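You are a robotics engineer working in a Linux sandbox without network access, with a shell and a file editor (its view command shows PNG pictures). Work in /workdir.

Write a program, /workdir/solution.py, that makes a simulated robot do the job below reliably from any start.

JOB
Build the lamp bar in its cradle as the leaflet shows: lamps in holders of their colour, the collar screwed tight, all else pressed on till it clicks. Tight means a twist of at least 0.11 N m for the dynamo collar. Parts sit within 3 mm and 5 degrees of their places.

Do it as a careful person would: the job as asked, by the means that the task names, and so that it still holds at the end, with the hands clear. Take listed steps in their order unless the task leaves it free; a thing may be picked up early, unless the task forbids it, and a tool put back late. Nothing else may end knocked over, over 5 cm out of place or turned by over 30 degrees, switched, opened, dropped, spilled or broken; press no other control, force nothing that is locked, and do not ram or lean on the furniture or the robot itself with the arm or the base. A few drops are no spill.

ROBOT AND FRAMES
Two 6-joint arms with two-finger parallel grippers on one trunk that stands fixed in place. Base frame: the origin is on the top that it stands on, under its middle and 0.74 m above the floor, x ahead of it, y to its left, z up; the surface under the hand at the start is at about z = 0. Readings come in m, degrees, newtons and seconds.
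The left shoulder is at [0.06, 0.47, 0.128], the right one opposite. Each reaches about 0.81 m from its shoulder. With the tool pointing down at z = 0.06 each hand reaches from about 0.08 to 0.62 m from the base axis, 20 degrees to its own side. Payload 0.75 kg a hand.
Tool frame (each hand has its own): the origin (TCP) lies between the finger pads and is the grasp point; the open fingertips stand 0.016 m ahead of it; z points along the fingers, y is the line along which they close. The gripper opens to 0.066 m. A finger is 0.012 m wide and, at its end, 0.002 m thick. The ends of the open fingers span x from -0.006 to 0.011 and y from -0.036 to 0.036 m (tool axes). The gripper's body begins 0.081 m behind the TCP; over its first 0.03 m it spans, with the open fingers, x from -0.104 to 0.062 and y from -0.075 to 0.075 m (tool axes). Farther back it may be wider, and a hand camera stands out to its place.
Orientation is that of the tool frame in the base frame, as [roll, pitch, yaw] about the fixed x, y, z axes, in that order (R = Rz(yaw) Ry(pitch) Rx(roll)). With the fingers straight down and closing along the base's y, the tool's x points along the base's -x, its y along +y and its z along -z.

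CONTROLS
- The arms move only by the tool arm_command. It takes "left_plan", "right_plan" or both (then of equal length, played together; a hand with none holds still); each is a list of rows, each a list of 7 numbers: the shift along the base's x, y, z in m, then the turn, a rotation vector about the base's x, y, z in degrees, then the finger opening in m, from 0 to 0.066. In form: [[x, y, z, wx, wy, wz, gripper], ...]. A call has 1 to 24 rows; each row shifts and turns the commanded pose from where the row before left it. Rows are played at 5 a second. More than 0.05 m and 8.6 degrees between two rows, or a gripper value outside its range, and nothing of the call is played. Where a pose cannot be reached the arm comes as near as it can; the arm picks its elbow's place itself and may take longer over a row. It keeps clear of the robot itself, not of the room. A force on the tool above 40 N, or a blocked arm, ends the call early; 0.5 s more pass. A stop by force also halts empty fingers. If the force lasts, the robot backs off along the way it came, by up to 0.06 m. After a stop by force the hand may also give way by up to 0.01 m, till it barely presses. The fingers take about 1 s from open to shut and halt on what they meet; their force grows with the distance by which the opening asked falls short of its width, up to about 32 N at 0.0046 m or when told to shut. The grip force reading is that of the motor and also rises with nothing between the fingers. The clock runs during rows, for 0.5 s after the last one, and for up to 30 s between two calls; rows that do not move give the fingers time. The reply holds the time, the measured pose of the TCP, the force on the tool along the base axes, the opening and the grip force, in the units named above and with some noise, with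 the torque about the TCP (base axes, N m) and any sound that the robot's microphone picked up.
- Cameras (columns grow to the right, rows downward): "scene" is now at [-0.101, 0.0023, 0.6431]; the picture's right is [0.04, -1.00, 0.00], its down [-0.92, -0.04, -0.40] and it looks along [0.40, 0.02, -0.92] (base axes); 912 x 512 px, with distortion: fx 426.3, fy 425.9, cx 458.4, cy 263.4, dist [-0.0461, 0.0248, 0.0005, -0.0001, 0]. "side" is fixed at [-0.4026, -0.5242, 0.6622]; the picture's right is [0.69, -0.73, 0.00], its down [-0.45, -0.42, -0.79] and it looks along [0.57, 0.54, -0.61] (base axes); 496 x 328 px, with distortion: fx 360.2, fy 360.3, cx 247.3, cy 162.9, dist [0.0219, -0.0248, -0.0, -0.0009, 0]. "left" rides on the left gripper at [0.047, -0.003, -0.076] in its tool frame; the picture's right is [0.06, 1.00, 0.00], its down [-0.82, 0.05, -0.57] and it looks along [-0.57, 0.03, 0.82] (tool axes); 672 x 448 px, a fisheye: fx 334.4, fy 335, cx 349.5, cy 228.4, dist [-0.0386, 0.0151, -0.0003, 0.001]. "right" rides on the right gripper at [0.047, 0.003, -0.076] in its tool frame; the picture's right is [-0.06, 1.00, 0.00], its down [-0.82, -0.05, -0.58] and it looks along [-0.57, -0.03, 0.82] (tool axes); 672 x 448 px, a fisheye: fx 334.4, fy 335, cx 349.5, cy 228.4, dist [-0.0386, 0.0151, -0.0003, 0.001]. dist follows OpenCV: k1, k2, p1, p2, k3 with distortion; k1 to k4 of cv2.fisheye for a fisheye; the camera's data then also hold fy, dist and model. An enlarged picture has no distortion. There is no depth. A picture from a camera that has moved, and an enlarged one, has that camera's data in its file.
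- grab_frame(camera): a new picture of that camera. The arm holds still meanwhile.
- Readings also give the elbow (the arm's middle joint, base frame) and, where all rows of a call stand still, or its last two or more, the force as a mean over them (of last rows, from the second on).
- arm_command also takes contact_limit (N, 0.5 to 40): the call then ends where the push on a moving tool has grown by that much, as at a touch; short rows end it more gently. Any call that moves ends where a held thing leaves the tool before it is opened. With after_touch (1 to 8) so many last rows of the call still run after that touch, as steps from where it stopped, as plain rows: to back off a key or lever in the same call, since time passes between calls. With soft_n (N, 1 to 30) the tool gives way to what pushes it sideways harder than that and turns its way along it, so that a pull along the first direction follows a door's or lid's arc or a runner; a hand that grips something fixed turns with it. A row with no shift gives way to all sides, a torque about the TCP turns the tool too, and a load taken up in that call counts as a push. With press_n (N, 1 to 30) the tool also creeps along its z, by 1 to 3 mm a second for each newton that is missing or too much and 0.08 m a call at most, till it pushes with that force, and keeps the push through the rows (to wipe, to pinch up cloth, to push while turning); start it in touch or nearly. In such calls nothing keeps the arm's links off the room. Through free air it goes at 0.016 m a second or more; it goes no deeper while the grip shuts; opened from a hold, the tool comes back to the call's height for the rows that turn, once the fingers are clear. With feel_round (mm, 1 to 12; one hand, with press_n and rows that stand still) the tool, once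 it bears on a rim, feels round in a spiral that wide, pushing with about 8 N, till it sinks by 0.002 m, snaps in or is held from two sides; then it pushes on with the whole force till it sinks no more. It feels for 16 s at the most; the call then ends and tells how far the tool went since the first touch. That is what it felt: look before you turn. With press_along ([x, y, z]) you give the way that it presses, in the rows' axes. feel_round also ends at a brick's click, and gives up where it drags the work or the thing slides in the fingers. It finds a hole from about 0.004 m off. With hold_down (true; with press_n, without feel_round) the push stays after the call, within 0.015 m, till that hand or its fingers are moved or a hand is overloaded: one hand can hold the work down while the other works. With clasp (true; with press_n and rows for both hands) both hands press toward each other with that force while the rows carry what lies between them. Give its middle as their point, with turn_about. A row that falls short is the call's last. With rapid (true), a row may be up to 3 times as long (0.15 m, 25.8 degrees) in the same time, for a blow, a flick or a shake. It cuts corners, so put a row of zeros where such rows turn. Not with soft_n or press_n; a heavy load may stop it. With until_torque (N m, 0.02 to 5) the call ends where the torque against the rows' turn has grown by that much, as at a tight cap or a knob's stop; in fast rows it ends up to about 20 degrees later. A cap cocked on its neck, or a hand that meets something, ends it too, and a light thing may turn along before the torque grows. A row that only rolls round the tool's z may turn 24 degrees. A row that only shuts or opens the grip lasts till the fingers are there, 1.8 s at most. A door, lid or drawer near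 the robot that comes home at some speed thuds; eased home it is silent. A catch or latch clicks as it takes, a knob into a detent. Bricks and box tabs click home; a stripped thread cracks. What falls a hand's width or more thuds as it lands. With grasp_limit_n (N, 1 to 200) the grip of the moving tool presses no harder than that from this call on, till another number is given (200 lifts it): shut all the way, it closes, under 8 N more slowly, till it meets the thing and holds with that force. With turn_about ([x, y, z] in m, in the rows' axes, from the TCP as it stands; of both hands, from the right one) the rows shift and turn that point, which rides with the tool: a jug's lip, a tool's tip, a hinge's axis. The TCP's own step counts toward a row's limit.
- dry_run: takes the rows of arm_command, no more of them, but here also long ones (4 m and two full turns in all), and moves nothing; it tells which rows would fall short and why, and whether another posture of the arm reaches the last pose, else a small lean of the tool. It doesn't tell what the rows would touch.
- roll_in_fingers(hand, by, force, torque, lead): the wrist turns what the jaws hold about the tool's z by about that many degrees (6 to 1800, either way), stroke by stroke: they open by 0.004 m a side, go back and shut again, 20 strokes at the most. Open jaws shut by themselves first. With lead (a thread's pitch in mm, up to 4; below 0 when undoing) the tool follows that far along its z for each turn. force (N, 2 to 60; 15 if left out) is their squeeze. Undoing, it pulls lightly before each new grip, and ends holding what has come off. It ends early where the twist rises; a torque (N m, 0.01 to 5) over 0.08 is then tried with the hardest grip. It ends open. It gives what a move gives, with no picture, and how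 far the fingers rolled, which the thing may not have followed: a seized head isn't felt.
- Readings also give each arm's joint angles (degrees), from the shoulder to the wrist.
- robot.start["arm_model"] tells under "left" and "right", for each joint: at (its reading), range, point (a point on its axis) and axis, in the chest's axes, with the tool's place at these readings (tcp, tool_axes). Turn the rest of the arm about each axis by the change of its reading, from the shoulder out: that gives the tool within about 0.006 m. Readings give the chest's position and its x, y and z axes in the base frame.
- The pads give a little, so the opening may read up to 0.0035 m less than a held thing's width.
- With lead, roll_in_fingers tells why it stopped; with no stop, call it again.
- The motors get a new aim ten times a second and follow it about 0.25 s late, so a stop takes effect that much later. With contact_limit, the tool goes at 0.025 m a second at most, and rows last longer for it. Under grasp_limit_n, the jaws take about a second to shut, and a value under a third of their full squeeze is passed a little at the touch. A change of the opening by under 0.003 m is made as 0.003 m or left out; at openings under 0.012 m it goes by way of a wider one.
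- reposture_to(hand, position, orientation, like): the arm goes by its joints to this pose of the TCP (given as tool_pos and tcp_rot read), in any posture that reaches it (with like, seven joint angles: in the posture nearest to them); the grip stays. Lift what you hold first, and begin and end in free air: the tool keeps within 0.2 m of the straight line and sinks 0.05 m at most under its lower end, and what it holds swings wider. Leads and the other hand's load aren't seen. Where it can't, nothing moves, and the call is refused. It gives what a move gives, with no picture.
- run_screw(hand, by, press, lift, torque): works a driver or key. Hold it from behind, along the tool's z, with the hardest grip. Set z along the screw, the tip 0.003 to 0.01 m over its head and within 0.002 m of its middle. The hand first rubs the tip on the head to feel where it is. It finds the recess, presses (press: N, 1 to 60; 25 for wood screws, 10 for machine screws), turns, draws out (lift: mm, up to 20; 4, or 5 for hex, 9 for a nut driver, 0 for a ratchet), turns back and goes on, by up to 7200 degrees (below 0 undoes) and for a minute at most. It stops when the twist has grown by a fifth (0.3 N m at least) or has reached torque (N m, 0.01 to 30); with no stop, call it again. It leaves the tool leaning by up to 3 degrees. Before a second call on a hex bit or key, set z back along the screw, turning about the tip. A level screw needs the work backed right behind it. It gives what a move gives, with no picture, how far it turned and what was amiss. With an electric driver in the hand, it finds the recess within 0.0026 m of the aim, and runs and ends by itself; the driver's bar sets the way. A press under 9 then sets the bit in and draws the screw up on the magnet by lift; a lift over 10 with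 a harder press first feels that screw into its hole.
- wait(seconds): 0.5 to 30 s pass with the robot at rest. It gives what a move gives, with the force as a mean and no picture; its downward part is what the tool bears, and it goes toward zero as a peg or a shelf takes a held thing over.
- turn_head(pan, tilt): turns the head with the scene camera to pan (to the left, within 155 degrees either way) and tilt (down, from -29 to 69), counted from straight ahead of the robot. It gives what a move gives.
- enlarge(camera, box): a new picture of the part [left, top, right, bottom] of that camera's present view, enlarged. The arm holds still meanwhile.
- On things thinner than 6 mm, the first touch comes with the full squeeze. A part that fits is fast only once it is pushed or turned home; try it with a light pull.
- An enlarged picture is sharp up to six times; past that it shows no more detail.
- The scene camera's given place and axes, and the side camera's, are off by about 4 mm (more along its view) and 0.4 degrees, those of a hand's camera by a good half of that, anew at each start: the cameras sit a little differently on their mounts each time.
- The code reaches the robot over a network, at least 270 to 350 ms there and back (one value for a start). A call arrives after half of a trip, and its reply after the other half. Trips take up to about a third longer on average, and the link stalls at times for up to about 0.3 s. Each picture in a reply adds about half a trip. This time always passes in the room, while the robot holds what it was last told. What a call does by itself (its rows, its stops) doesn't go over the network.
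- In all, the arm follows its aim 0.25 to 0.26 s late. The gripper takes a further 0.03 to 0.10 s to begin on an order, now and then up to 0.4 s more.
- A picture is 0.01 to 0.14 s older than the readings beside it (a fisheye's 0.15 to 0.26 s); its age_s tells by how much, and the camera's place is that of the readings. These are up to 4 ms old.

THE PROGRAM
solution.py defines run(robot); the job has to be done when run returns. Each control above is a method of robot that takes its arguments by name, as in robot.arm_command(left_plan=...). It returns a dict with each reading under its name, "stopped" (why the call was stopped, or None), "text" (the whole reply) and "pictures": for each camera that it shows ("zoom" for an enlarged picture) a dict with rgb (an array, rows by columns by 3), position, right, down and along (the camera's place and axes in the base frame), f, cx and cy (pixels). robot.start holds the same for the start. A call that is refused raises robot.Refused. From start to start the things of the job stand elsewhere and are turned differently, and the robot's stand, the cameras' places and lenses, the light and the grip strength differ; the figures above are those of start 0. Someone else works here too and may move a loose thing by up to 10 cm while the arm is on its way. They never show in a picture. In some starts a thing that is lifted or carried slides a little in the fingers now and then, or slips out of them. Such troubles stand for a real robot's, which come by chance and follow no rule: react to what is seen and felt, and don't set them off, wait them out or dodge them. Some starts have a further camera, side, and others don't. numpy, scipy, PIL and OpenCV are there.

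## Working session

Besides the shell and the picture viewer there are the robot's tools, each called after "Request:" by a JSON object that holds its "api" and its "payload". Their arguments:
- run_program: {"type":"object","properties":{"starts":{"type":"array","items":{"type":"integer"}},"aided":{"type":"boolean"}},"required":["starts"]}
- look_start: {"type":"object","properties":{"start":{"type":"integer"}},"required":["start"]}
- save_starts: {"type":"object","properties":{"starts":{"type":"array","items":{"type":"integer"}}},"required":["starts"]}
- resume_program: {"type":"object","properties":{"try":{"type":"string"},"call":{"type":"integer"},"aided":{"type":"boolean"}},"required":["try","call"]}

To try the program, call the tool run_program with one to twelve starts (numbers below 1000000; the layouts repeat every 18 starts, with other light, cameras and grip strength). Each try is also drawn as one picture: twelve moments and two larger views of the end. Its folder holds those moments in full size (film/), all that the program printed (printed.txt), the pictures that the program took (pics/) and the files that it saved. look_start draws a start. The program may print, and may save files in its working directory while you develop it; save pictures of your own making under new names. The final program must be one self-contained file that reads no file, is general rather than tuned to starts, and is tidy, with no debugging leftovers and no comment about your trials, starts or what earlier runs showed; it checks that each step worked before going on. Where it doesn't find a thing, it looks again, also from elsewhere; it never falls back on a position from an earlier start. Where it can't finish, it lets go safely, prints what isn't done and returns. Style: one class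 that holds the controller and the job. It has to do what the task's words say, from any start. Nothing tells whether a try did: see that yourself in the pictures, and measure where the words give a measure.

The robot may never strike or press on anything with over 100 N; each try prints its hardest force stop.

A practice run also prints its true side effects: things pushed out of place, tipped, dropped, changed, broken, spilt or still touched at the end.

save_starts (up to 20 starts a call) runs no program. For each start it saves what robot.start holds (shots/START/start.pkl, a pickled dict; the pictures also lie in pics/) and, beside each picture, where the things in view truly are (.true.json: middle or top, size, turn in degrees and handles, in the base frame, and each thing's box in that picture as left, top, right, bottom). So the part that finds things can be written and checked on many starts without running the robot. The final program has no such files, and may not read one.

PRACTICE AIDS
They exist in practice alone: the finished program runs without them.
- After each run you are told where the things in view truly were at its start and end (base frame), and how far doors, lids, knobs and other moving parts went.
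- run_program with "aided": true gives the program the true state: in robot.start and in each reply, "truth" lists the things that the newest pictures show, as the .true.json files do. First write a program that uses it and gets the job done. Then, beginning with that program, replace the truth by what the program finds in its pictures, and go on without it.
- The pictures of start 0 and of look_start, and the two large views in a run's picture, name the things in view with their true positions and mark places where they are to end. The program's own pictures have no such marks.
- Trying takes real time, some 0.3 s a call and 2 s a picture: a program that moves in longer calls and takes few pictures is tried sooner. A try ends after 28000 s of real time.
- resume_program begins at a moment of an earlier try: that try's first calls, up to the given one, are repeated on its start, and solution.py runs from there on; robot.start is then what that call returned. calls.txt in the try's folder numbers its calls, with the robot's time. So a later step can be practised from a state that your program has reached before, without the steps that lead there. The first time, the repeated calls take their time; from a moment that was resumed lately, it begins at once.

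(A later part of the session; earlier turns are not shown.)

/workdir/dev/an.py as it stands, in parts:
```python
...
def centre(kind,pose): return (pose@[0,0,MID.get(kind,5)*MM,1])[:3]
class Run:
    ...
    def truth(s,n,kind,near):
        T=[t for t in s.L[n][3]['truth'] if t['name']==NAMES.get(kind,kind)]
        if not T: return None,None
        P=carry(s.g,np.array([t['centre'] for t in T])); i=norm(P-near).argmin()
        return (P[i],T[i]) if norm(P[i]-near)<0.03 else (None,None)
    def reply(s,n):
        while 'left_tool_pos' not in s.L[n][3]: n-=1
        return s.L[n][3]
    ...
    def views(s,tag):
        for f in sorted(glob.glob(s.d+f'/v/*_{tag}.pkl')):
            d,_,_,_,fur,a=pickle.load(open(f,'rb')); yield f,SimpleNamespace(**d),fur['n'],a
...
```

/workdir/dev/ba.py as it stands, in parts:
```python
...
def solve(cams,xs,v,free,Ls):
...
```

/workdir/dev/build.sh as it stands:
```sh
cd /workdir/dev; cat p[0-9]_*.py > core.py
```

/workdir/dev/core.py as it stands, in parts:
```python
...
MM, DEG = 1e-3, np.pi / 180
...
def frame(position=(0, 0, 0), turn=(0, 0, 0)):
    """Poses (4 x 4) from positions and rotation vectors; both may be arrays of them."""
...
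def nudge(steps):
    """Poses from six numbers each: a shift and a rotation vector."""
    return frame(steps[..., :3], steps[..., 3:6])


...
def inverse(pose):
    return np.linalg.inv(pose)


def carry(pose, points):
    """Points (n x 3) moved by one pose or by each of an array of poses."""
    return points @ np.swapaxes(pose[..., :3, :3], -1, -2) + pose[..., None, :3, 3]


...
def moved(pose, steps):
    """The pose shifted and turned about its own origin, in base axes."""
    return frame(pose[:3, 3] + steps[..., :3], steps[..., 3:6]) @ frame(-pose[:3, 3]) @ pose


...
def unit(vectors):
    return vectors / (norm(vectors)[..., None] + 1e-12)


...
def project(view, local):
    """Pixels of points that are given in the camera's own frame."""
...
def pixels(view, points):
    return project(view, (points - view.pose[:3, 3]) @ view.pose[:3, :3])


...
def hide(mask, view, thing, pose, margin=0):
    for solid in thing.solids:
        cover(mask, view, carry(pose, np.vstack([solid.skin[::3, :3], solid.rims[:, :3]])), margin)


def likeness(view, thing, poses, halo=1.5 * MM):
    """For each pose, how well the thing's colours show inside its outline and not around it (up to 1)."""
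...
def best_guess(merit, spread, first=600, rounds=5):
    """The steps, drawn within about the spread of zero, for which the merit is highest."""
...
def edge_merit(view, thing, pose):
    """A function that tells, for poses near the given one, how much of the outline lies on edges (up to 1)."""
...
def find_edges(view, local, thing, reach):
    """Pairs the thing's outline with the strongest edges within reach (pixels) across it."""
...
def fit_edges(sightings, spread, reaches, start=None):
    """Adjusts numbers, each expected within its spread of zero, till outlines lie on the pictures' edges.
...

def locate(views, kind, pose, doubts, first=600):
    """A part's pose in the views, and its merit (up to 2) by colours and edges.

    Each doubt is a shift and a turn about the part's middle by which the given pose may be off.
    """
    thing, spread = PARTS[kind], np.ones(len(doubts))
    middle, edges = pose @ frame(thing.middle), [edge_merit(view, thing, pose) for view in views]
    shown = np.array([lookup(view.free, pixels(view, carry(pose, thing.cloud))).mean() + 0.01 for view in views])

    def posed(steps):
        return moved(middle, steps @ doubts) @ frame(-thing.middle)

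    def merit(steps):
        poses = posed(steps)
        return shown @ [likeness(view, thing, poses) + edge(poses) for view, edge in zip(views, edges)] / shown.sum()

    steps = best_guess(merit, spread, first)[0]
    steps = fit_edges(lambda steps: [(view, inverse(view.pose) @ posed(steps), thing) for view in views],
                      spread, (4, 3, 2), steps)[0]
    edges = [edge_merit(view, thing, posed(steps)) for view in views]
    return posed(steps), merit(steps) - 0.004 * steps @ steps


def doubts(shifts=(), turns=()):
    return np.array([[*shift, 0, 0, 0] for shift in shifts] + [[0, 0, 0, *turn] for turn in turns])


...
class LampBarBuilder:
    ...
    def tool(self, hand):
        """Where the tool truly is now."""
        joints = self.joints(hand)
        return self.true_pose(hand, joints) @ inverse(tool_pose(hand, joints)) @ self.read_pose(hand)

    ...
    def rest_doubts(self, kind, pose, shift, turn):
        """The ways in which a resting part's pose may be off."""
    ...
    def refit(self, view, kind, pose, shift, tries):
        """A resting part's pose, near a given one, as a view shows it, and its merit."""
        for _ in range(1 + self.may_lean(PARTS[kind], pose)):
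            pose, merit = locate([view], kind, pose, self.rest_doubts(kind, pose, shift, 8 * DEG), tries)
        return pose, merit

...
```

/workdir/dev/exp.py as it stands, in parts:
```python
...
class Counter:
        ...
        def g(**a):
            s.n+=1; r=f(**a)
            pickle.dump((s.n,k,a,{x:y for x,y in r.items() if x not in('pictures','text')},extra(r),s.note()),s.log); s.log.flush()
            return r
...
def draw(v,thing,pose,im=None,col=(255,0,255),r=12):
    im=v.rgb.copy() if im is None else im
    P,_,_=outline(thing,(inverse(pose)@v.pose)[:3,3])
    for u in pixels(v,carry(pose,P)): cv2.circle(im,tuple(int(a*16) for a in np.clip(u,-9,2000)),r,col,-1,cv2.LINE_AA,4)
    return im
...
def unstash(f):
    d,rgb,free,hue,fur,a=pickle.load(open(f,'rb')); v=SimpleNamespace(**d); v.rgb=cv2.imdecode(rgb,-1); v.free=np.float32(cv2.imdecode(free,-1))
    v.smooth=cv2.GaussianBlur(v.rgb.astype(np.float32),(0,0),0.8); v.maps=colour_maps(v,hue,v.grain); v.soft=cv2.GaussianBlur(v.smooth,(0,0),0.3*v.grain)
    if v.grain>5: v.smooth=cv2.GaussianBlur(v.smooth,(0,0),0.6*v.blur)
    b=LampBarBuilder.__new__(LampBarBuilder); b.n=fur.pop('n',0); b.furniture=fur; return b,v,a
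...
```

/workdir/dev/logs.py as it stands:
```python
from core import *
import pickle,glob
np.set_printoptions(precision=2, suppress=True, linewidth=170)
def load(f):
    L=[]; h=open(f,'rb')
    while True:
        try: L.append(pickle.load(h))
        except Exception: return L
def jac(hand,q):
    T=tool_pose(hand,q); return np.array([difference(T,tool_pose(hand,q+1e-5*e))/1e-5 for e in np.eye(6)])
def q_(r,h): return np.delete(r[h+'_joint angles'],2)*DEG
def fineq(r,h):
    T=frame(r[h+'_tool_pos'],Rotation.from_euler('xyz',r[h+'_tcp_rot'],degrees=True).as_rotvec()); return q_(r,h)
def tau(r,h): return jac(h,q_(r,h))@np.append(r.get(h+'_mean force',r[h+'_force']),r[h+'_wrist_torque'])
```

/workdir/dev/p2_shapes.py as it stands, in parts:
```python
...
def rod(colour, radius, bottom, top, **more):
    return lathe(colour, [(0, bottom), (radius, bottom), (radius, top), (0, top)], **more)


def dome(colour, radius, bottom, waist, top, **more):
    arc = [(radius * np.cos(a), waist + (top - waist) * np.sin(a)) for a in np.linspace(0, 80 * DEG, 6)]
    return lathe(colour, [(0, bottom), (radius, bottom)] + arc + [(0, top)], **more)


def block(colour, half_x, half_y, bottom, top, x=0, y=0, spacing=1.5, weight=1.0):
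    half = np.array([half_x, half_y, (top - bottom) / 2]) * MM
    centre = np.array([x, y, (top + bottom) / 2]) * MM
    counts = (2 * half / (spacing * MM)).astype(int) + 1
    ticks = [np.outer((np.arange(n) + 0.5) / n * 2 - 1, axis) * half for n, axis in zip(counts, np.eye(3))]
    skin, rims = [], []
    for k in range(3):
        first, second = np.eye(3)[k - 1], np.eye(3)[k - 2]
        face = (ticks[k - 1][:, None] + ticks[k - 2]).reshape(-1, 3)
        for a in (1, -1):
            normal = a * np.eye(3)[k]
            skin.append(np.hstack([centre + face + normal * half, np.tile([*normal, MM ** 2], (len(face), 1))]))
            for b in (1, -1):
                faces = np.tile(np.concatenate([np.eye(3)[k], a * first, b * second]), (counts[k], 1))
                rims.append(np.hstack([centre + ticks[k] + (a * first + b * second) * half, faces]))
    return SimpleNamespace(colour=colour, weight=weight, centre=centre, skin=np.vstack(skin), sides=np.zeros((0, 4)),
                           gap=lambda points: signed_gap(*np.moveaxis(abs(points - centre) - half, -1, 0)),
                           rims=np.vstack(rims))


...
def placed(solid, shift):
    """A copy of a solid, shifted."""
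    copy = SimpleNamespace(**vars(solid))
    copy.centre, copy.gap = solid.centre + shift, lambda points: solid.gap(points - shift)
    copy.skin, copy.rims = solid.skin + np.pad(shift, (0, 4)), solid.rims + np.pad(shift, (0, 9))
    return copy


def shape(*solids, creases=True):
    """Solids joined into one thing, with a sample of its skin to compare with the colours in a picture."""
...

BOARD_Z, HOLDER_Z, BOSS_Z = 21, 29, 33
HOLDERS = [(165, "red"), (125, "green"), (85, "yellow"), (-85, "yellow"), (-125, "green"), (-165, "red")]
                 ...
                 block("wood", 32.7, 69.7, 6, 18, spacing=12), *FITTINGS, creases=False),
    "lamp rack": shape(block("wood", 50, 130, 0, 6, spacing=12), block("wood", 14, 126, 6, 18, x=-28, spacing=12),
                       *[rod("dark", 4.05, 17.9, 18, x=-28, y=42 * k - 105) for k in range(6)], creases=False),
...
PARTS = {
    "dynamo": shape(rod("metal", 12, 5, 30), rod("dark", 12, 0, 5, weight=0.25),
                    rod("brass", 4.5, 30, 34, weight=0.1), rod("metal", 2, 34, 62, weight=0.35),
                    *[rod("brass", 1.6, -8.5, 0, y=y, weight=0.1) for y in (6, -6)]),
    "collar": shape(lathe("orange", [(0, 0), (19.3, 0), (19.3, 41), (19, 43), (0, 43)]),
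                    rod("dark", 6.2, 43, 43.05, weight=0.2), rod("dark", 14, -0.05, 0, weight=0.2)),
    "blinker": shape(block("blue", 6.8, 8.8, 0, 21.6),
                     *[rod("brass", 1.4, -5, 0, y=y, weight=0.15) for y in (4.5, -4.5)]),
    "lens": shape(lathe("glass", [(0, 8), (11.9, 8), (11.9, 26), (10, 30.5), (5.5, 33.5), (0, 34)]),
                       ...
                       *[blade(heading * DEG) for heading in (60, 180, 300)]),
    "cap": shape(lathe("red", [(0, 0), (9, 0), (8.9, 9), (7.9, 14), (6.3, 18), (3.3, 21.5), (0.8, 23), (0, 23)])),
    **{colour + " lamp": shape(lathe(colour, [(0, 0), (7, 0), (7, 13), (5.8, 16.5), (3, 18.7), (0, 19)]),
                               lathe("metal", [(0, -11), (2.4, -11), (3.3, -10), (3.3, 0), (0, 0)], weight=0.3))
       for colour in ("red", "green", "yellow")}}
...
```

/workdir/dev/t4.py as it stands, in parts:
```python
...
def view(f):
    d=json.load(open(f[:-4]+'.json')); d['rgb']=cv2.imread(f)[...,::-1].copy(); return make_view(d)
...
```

View /tmp/a.png

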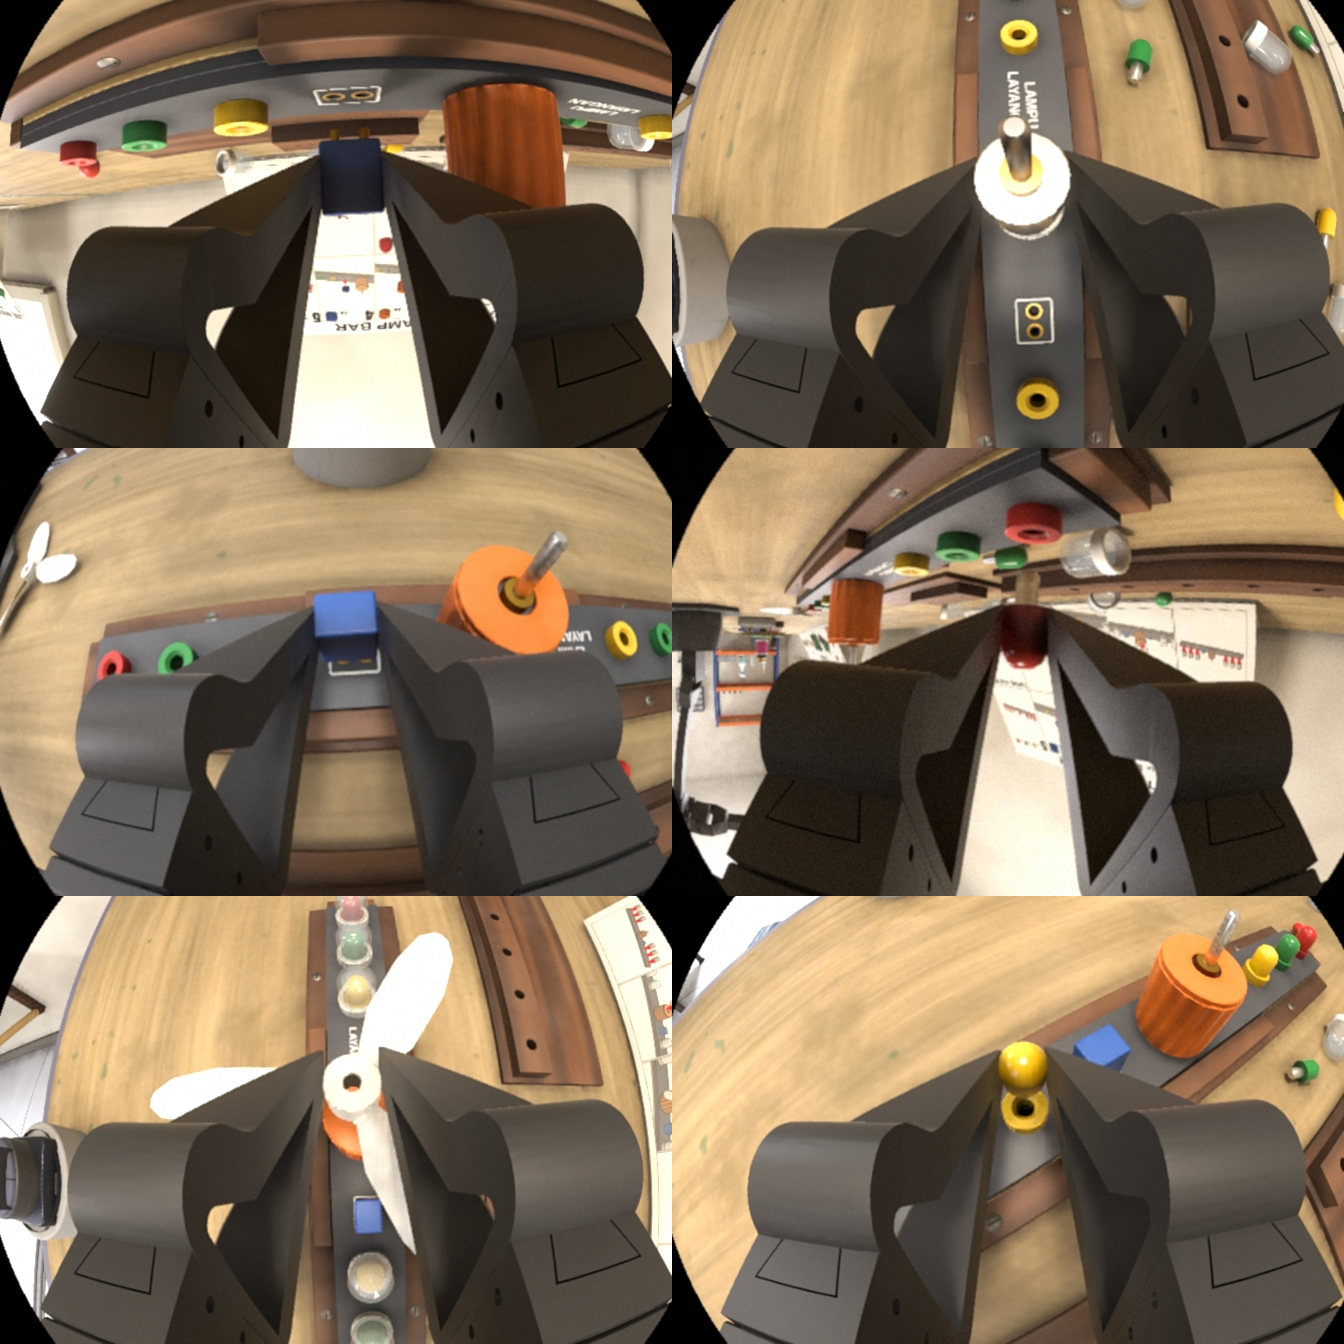

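```bash
cd /workdir/dev; cat > t18.py <<'E'
from an import *
names='bx by bz gx0 gx gy gz wx wy wz0 wz hr hz sr sz ex ey0 ey ez y1 y2 y3'.split()
p0=np.array([37,199,6,22,32.7,69.7,18,21,185,10,22,9,30,14.7,33,15,186.5,196,18,165,125,85.])
def model(p):
    d=dict(zip(names,p)); g=SimpleNamespace(**d)
    S=[block('wood',g.bx,g.by,0,g.bz,spacing=6.1),block('board',g.wx,g.wy,g.wz0,g.wz,spacing=6.1)]
    S+=[block('wood',(g.gx-g.gx0)/2,g.gy,g.bz,g.gz,x=s*(g.gx+g.gx0)/2,spacing=6.1) for s in(1,-1)]
    S+=[block('wood',g.ex,(g.ey-g.ey0)/2,g.bz,g.ez,y=s*(g.ey+g.ey0)/2,spacing=6.1) for s in(1,-1)]
    S+=[rod('red',g.hr,g.wz,g.hz,y=s*y) for y in(g.y1,g.y2,g.y3) for s in(1,-1)]+[rod('pale',g.sr,g.wz,g.sz)]
    return SimpleNamespace(solids=S,creases=False,gap=lambda q:np.min([s.gap(q) for s in S],0))
V=[]
for d in '031_start0','031_start1','031_start4':
    R=Run(d); cks=sorted((pickle.load(open(f,'rb'))[:2] for f in glob.glob(R.d+'/s*.ck')),key=lambda c:c[0])
    for tag in 'seat','wide':
        for f,_,n,_ in R.views(tag):
            st=([c for c in cks if c[0]<=n] or cks[:1])[-1][1]
            if len(st['fitted'])>6: continue
            b,v,a=unstash(f); v.maps=v.soft=None
            for p in st['fitted']+st['loose']: hide(v.free,v,PARTS[p.kind],p.pose,3)
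            if len(find_edges(v,inverse(v.pose)@R.bar,FURNITURE['bar'],4).points)>120: V.append([v,R.bar,np.zeros(6)])
print(len(V)); p=p0.copy()
for it,reach in enumerate((6,4,3,2,2)):
    th=model(p); H=np.eye(len(p))/1.5**2; g=-(p-p0)/1.5**2; ths=[model(p+0.02*e) for e in np.eye(len(p))]
    for w in V:
        v,bar,st=w; loc=lambda s:inverse(v.pose@nudge(s))@bar; sp=np.array([2*MM]*3+[.5*DEG]*3)
        st=w[2]=fit_edges(lambda s:[(v,loc(s),th)],sp,(reach,),st)[0]; e=find_edges(v,loc(st),th,reach)
        m=lambda s,P:dot(project(v,carry(loc(s),P))-e.spots,e.across); m0=m(st,e.points)
        Jp=np.stack([(m(st+x,e.points)-m0)/.01 for x in np.diag(sp)*.01],-1)
        # how each point moves with a dimension: follow the nearest solid's surface points
        base=np.vstack([np.vstack([s.rims[:,:3],s.skin[:,:3]]) for s in th.solids])
        from scipy.spatial import cKDTree
        idx=cKDTree(base).query(e.points)[1]; Jd=[]
        for t in ths:
            other=np.vstack([np.vstack([s.rims[:,:3],s.skin[:,:3]]) for s in t.solids])
            Jd.append((m(st,e.points+(other-base)[idx])-m0)/.02 if len(other)==len(base) else 0*m0)
        Jd=np.stack(Jd,-1); W=e.weight/(1+(m0/(.25*reach))**2)/3
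        A=Jp.T@(Jp*W[:,None])+np.eye(6); B=Jp.T@(Jd*W[:,None]); H+=Jd.T@(Jd*W[:,None])-B.T@np.linalg.solve(A,B)
        g+=-Jd.T@(m0*W)+B.T@np.linalg.solve(A,Jp.T@(m0*W)+st/sp)
    H[-3:,-3:]+=np.eye(3)*1e4; p=p+np.linalg.solve(H,g); print(' '.join(f'{n}={x:.1f}' for n,x in zip(names,p)),flush=True)
print(np.sqrt(np.diag(np.linalg.inv(H))).round(2)); print('mean cam shift',np.mean([(w[0].pose[:3,:3]@w[2][:3]) for w in V],0)*1000)
th=model(p); ims=[draw(SimpleNamespace(**{**vars(v),'pose':v.pose@nudge(st)}),th,bar,r=11) for v,bar,st in V[1::max(1,len(V)//4)][:4]]
cv2.imwrite('/tmp/a.png',np.vstack([np.hstack(ims[:2]),np.hstack(ims[2:4])])[...,::-1])
E
export OMP_NUM_THREADS=1 OPENBLAS_NUM_THREADS=1; timeout 570 python t18.py
```

```text
4
bx=37.0 by=198.4 bz=6.7 gx0=21.8 gx=32.4 gy=69.9 gz=18.3 wx=20.6 wy=185.7 wz0=11.5 wz=21.7 hr=8.8 hz=29.4 sr=14.7 sz=31.5 ex=14.9 ey0=186.6 ey=196.1 ez=18.3 y1=165.0 y2=125.0 y3=85.0
bx=36.9 by=198.5 bz=7.2 gx0=21.9 gx=32.5 gy=69.8 gz=18.4 wx=20.7 wy=185.6 wz0=11.8 wz=21.7 hr=8.8 hz=29.5 sr=14.7 sz=31.5 ex=14.9 ey0=186.2 ey=196.1 ez=18.4 y1=165.0 y2=125.0 y3=85.0
bx=36.9 by=198.8 bz=7.3 gx0=21.8 gx=32.5 gy=69.7 gz=18.4 wx=20.6 wy=185.5 wz0=11.8 wz=21.7 hr=8.8 hz=29.5 sr=14.7 sz=31.5 ex=14.9 ey0=186.2 ey=196.1 ez=18.4 y1=165.0 y2=125.0 y3=85.0
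bx=36.9 by=198.9 bz=7.3 gx0=21.8 gx=32.5 gy=69.7 gz=18.4 wx=20.7 wy=185.3 wz0=11.8 wz=21.7 hr=8.8 hz=29.5 sr=14.7 sz=31.6 ex=15.0 ey0=186.5 ey=196.1 ez=18.4 y1=165.0 y2=125.0 y3=85.0
bx=36.9 by=198.9 bz=7.3 gx0=21.8 gx=32.5 gy=69.7 gz=18.4 wx=20.6 wy=185.3 wz0=11.8 wz=21.7 hr=8.8 hz=29.5 sr=14.7 sz=31.6 ex=15.1 ey0=186.5 ey=196.1 ez=18.4 y1=165.0 y2=125.0 y3=85.0
[0.27 1.39 0.42 0.26 0.28 0.33 0.32 0.21 0.92 0.32 0.3  0.07 0.31 0.16 0.38 1.2  1.49 1.43 0.65 0.01 0.01 0.01]
mean cam shift [0.69 0.69 0.68]Traceback (most recent call last):
  File "/workdir/dev/t18.py", line 42, in <module>
    cv2.imwrite('/tmp/a.png',np.vstack([np.hstack(ims[:2]),np.hstack(ims[2:4])])[...,::-1])
                             ~~~~~~~~~^^^^^^^^^^^^^^^^^^^^^^^^^^^^^^^^^^^^^^^^^^
    return _nx.concatenate(arrs, 0, dtype=dtype, casting=casting)
           ~~~~~~~~~~~~~~~^^^^^^^^^^^^^^^^^^^^^^^^^^^^^^^^^^^^^^^
ValueError: all the input array dimensions except for the concatenation axis must match exactly, but along dimension 1, the array at index 0 has size 1344 and the array at index 1 has size 672
```

View /tmp/a.png

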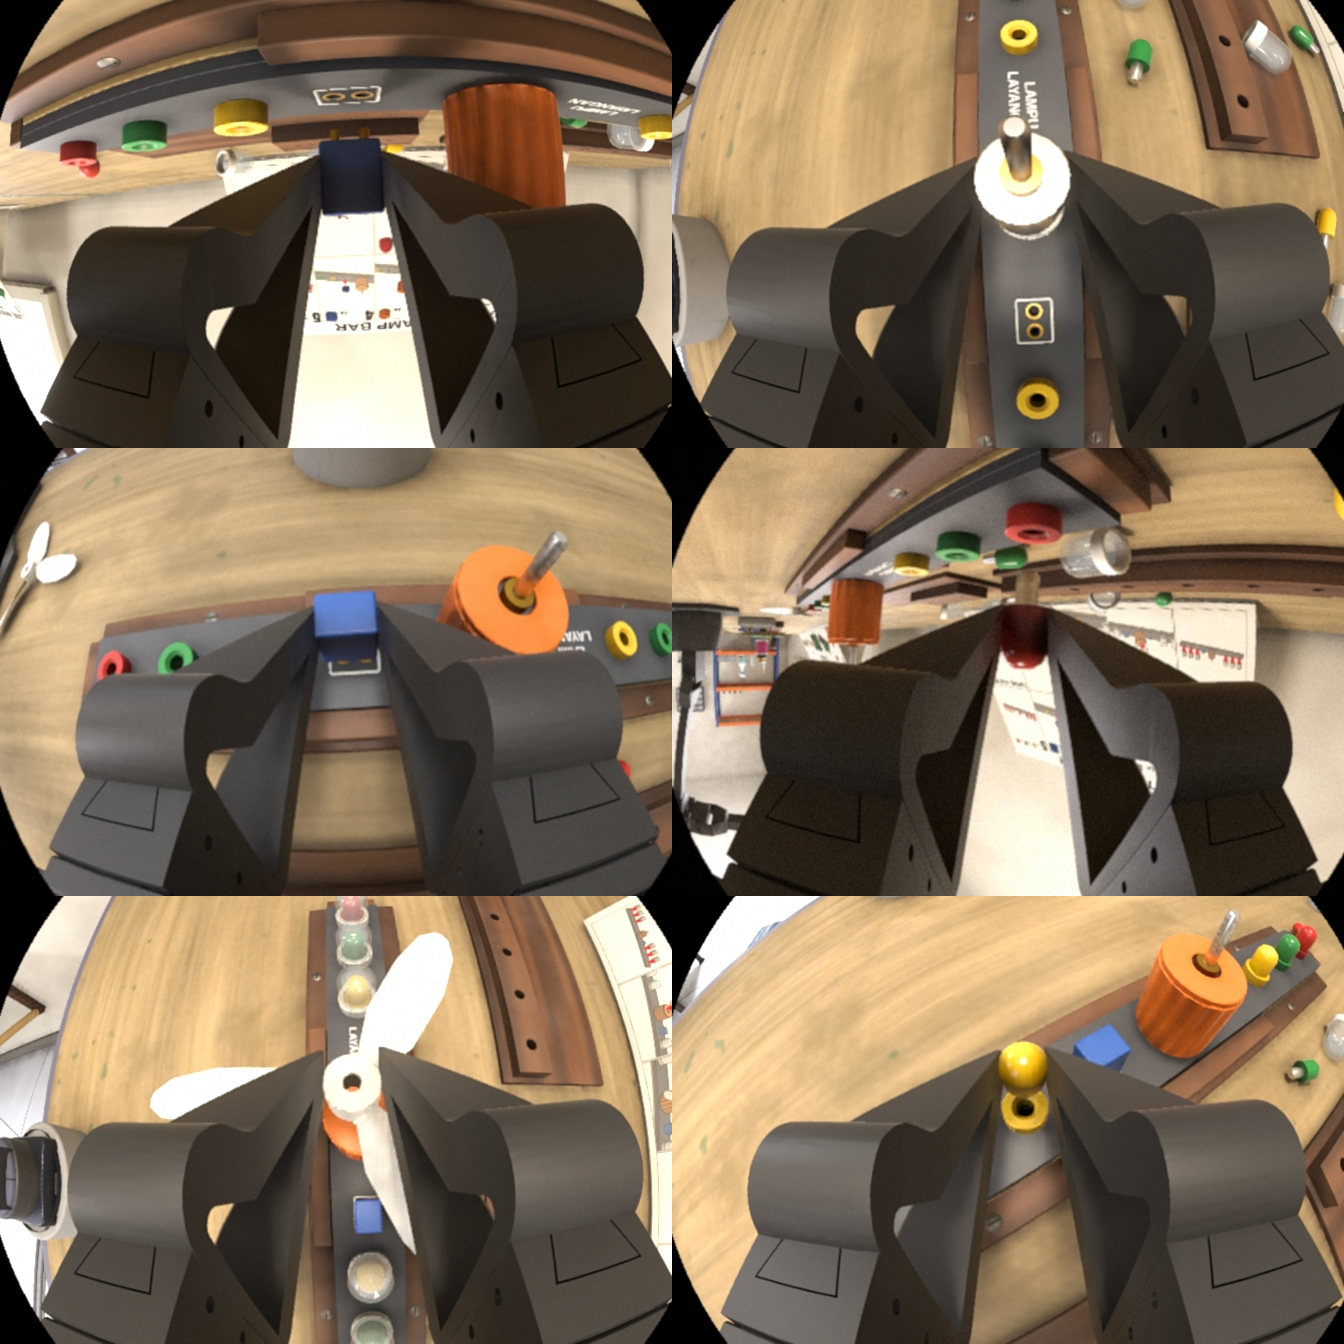

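```bash
cd /workdir/dev; sed -i 's/.points)>120/.points)>45/; s/enumerate((6,4,3,2,2))/enumerate((6,4,3,2,2,2))/; s/V\[1::max(1,len(V)\/\/4)\]\[:4\]/V[::max(1,len(V)\/\/4)][:4]/' t18.py; export OMP_NUM_THREADS=1 OPENBLAS_NUM_THREADS=1; timeout 570 python t18.py | tail -4
```

```text
bx=36.8 by=198.9 bz=7.6 gx0=21.7 gx=32.7 gy=69.6 gz=18.4 wx=20.8 wy=184.9 wz0=12.1 wz=21.8 hr=8.8 hz=29.6 sr=14.7 sz=31.7 ex=15.2 ey0=185.6 ey=196.9 ez=18.1 y1=165.0 y2=125.0 y3=85.0
bx=36.8 by=198.9 bz=7.6 gx0=21.7 gx=32.7 gy=69.6 gz=18.4 wx=20.8 wy=184.9 wz0=12.0 wz=21.8 hr=8.8 hz=29.6 sr=14.7 sz=31.7 ex=15.2 ey0=185.6 ey=197.0 ez=18.1 y1=165.0 y2=125.0 y3=85.0
[0.09 0.25 0.19 0.16 0.12 0.17 0.17 0.07 0.23 0.14 0.14 0.03 0.15 0.13 0.27 0.55 0.32 0.32 0.28 0.01 0.01 0.01]
mean cam shift [0.69 0.17 0.46]
```

```bash
cd /workdir/dev; python - <<'E'
s=open('p2_shapes.py').read()
a=s.index("BOARD_Z, HOLDER_Z, BOSS_Z ="); b=s.index('    "lamp rack"')
s=s[:a]+'''BOARD_Z, HOLDER_Z, BOSS_Z = 22, 29.8, 32
HOLDERS = [(165, "red"), (125, "green"), (85, "yellow"), (-85, "yellow"), (-125, "green"), (-165, "red")]
FITTINGS = [rod(colour, 8.85, BOARD_Z, HOLDER_Z, y=y, weight=0.15) for y, colour in HOLDERS]
FITTINGS.append(rod("pale", 14.7, BOARD_Z, BOSS_Z, weight=0.15))
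BOARD = block("board", 20.8, 185, 12, BOARD_Z, spacing=8)
FURNITURE = {
    "bar": shape(block("wood", 36.8, 199, 0, 7.8, spacing=14), BOARD, *FITTINGS,
                 *[block("wood", 5.5, 69.6, 7.8, 18.6, x=x, spacing=12) for x in (27.2, -27.2)],
                 *[block("wood", 15.2, 5.7, 7.8, 18.3, y=y, spacing=12) for y in (191.3, -191.3)], creases=False),
'''+s[b:]
a=s.index("def dome("); b=s.index("def block(")
s=s[:a]+s[b:]
s=s.replace('[(0, 0), (9, 0), (8.9, 9), (7.9, 14), (6.3, 18), (3.3, 21.5), (0.8, 23), (0, 23)]','[(0, 0), (9, 0), (9, 9), (7.95, 14.3), (6.3, 18), (3.5, 21.6), (0, 23.6)]')
s=s.replace('[(0, 0), (7, 0), (7, 13), (5.8, 16.5), (3, 18.7), (0, 19)]','[(0, 0), (7.03, 0), (7.03, 13), (5.9, 16.55), (3, 18.7), (0, 18.9)]')
s=s.replace('[(0, -11), (2.4, -11), (3.3, -10), (3.3, 0), (0, 0)]','[(0, -11), (2.4, -11), (3.25, -10), (3.25, 0), (0, 0)]')
open('p2_shapes.py','w').write(s)
E
sh build.sh; cat > t19.py <<'E'
from an import *
ims=[]
for f in ['031_start1/v/026_sight','031_start1/v/030_hold','031_start0/v/039_hold','031_start0/v/022_hold','031_start1/v/174_sight','031_start1/v/175_hold','031_start1/v/022_sight','031_start4/v/025_hold']:
    b,v,a=unstash(f'/workdir/runs/{f}.pkl'); k,pose=a[:2]; th=PARTS[k]
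    mid=pose@frame(th.middle); D=doubts(np.eye(3)*1.5*MM,np.eye(3)*2*DEG); posed=lambda st:moved(mid,st@D)@frame(-th.middle)
    if k!='propeller': st,_,sh=fit_edges(lambda st:[(v,inverse(v.pose)@posed(st),th)],np.ones(6),(8,6,4,3,2,2)); pose=posed(st); print(f,(st@D/([MM]*3+[DEG]*3)).round(1),round(sh,2))
    im=draw(v,th,pose,r=14); u=pixels(v,(pose@[*th.middle,1])[:3]); r=int(v.grain*{'blinker':19,'propeller':25}.get(k,42))
    ims.append(cv2.resize(cv2.getRectSubPix(im,(2*r,2*r),tuple(map(float,u))),(400,400),interpolation=cv2.INTER_CUBIC))
cv2.imwrite('/tmp/a.png',np.vstack([np.hstack(ims[:4]),np.hstack(ims[4:])])[...,::-1])
E
python t19.py
```

```text
031_start1/v/026_sight [ 0.  -0.   0.1  0.  -1.2 -0.1] 0.46
031_start1/v/030_hold [ 3.1  0.2 -0.4 -0.3 -1.7 -0.4] 0.51
031_start0/v/039_hold [ 0.   0.1 -0.5  0.   1.2  0.6] 0.62
031_start0/v/022_hold [-0.4 -0.4  0.3  0.8  0.6 -2.1] 0.37
031_start1/v/022_sight [ 0.  -0.  -0.  -0.1 -0.3  0. ] 0.6
031_start4/v/025_hold [ 0.8  0.1 -0.8 -0.7  1.1  0. ] 0.39
```

View /tmp/a.png

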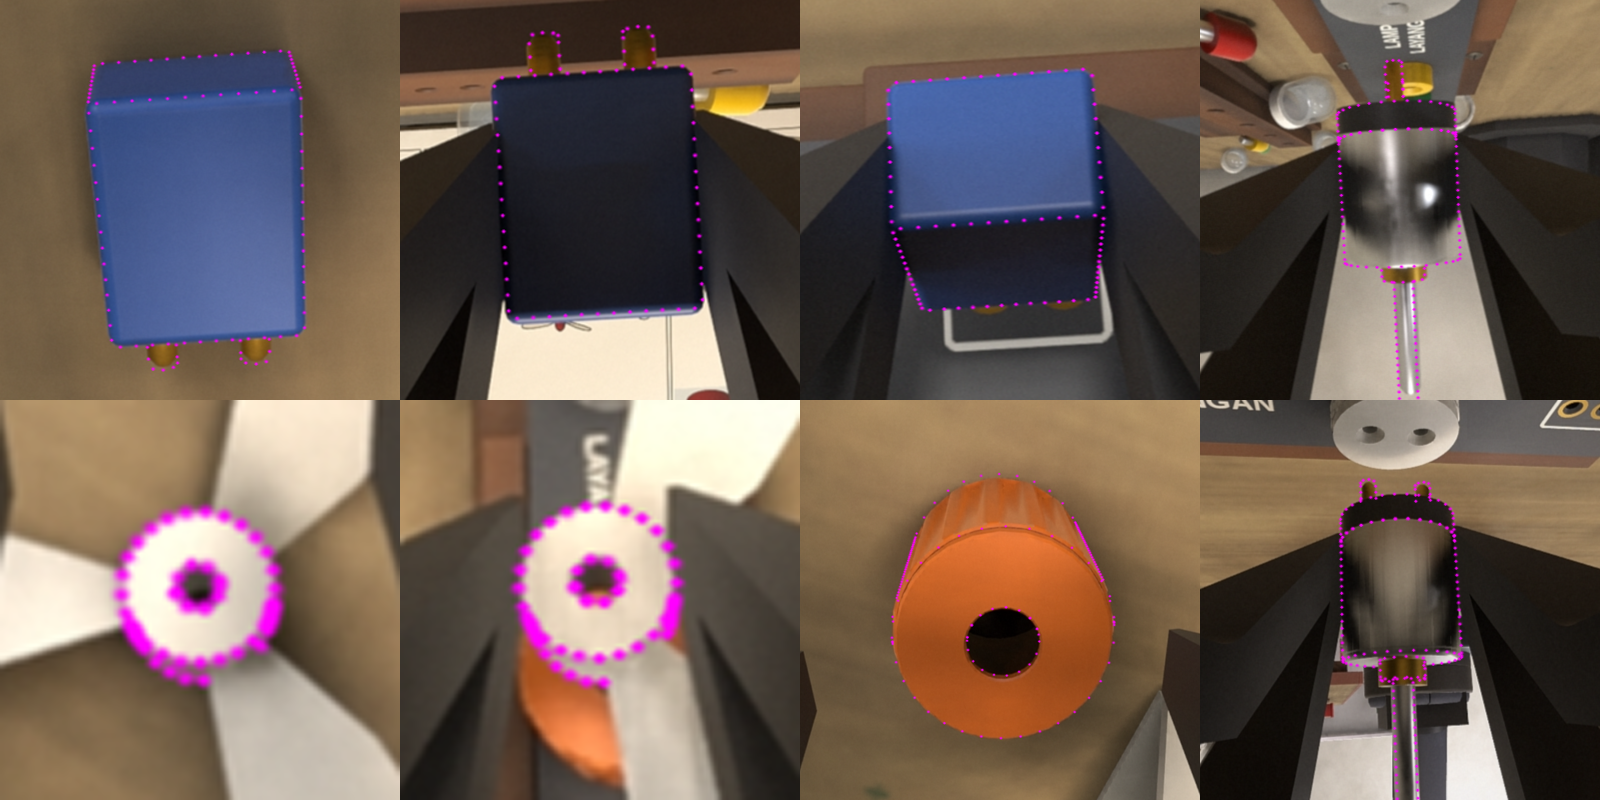

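```bash
cd /workdir/dev; python - <<'E'
s=open('p2_shapes.py').read()
s=s.replace('block("blue", 6.8, 8.8, 0, 21.6)','block("blue", 6.65, 8.9, 0.1, 21.9)').replace('rod("brass", 1.4, -5, 0, y=y','rod("brass", 1.4, -4.7, 0, y=y')
open('p2_shapes.py','w').write(s)
s=open('p3_vision.py').read()
a=s.index("def locate("); b=s.index("def doubts(")
s=s[:a]+'''def varied(thing, pose, doubts):
    """A function that gives poses from multiples of the doubts: shifts and turns about the thing's middle."""
    middle = pose @ frame(thing.middle)
    return lambda steps: moved(middle, steps @ doubts) @ frame(-thing.middle)


def lay_on_edges(view, thing, pose, doubts, reaches, start=None):
    """The pose, within the doubts, at which a thing's outline lies on edges; and the share of it that does."""
    posed = varied(thing, pose, doubts)
    steps, _, share = fit_edges(lambda steps: [(view, inverse(view.pose) @ posed(steps), thing)],
                                np.ones(len(doubts)), reaches, start)
    return posed(steps), share - 0.004 * steps @ steps


def locate(view, thing, pose, doubts, tries=600):
    """A thing's pose within the doubts, its merit (up to 2) by colours and edges, and its share on edges."""
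    posed, on_edges = varied(thing, pose, doubts), edge_merit(view, thing, pose)
    steps = best_guess(lambda steps: likeness(view, thing, posed(steps)) + on_edges(posed(steps)),
                       np.ones(len(doubts)), tries)[0]
    pose, share = lay_on_edges(view, thing, pose, doubts, (4, 3, 2), steps)
    return pose, likeness(view, thing, pose) + edge_merit(view, thing, pose)(pose) - 0.004 * steps @ steps, share


def locate_held(view, kind, pose, tool):
    """The pose of a part that is pinched about where it was, or else has slid or swung between the fingers."""
    thing, (x, y, z) = PARTS[kind], tool[:3, :3].T
    spin = [3 * DEG * pose[:3, 2]] * (kind == "propeller")

    def play(slide, swing):
        return doubts([slide * x, 0.5 * MM * y, slide * z], [swing * y, 0.7 * DEG * x, 0.7 * DEG * z] + spin)

    kept, share = lay_on_edges(view, thing, pose, play(1.2 * MM, 1.2 * DEG), (10, 7, 5, 3, 2, 2))
    options = [(share + 0.12, kept)]
    for swing in np.array([0, -12, 12, -26, 26]) * DEG:
        found = locate(view, thing, varied(thing, pose, doubts(turns=[y]))(np.array([swing])), play(4 * MM, 5 * DEG))[0]
        found, share = lay_on_edges(view, thing, found, play(2 * MM, 4 * DEG), (4, 3, 2, 2))
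        options.append((share - 0.1 * abs(swing), found))
    LOG[:] = options
    return max(options, key=lambda option: option[0])[::-1]


LOG = []


'''+s[b:]
open('p3_vision.py','w').write(s)
s=open('p5_seeing.py').read()
s=s.replace("pose, merit = locate([view], kind, pose, self.rest_doubts(kind, pose, shift, 8 * DEG), tries)","pose, merit, _ = locate(view, PARTS[kind], pose, self.rest_doubts(kind, pose, shift, 8 * DEG), tries)")
open('p5_seeing.py','w').write(s)
E
sh build.sh; cat > t20.py <<'E'
from an import *
import core
for d in sys.argv[1:]:
    R=Run(d); seats={n:f for f,_,n,_ in R.views('seat')}; fix=None
    cks=sorted((pickle.load(open(f,'rb'))[:2] for f in glob.glob(R.d+'/s*.ck')),key=lambda c:c[0])
    for f,_,n,a in R.views('hold'):
        k,_,prior=a[:3]; p,t=R.truth(n,k,centre(k,prior))
        if p is None or k=='propeller' or prior[2,2]<0.8: continue
        b,v,a=unstash(f); h=v.camera; R.b.reply=R.reply(n); tool=v.pose@inverse(R.b.mount[h]@nudge(R.b.errors[h][12:])); prior=tool@inverse(R.b.tool(h))@prior
        st=[c for c in cks if c[0]<=n][-1][1]
        if n+2 in seats:
            _,w,_=unstash(seats[n+2]); S=[placed(s,(inverse(R.bar)@q.pose)[:3,3]+[0,0,.001*('lamp' in q.kind)]) for q in st['fitted'] for s in PARTS[q.kind].solids if q.kind!='propeller']
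            th=shape(*FURNITURE['bar'].solids[1:],*S,creases=False); c=frame(prior[:3,3]*[1,1,0]+[0,0,.03]); hide(w.free,w,PARTS[k],prior,8)
            s6,_,ssh=fit_edges(lambda s:[(w,inverse(w.pose)@moved(c,s)@inverse(c)@R.bar,th)],[1.5*MM]*3+[.5*DEG]*3,(8,6,4,3,2,2)); fix=s6[:3]
        t0=time.time(); pose,sh=locate_held(v,k,prior,tool); p=p+fix
        s=unit(p-v.pose[:3,3]); y=tool[:3,1]; A=np.array([s,y,np.cross(s,y)]); e=lambda P:(A@(centre(k,P)-p)*1000).round(1)
        i=int(np.argmax([o[0] for o in core.LOG])); j=1+int(np.argmax([o[0] for o in core.LOG[1:]]))
        print(f[-12:-9],f'{k[:6]:6s} v%2d'%(np.arccos(-s@pose[:3,2])/DEG),'prior',e(prior),'kept',e(core.LOG[0][1]),'%.2f'%(core.LOG[0][0]-.12),'wide',e(core.LOG[j][1]),'%.2f'%core.LOG[j][0],'tilt %.0f/%.0f/%d'%(np.arccos(core.LOG[0][1][2,2])/DEG,np.arccos(core.LOG[j][1][2,2])/DEG,t['tilt']),'W' if i else '',('seat %s %.2f'%((fix*1000).round(1),ssh)) if n+2 in seats else '',flush=True)
E
export OMP_NUM_THREADS=1 OPENBLAS_NUM_THREADS=1; (timeout 570 python t20.py 031_start1 > /tmp/o1 2>&1 &  timeout 570 python t20.py 031_start0 031_start4 > /tmp/o2 2>&1; wait); cat /tmp/o1 /tmp/o2 | tr -s ' '
```

```text
Traceback (most recent call last):
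 File "/workdir/dev/t20.py", line 15, in <module>
 t0=time.time(); pose,sh=locate_held(v,k,prior,tool); p=p+fix
 ~^~~~
TypeError: unsupported operand type(s) for +: 'float' and 'NoneType'
Traceback (most recent call last):
 File "/workdir/dev/t20.py", line 15, in <module>
 t0=time.time(); pose,sh=locate_held(v,k,prior,tool); p=p+fix
 ~^~~~
TypeError: unsupported operand type(s) for +: 'float' and 'NoneType'
```

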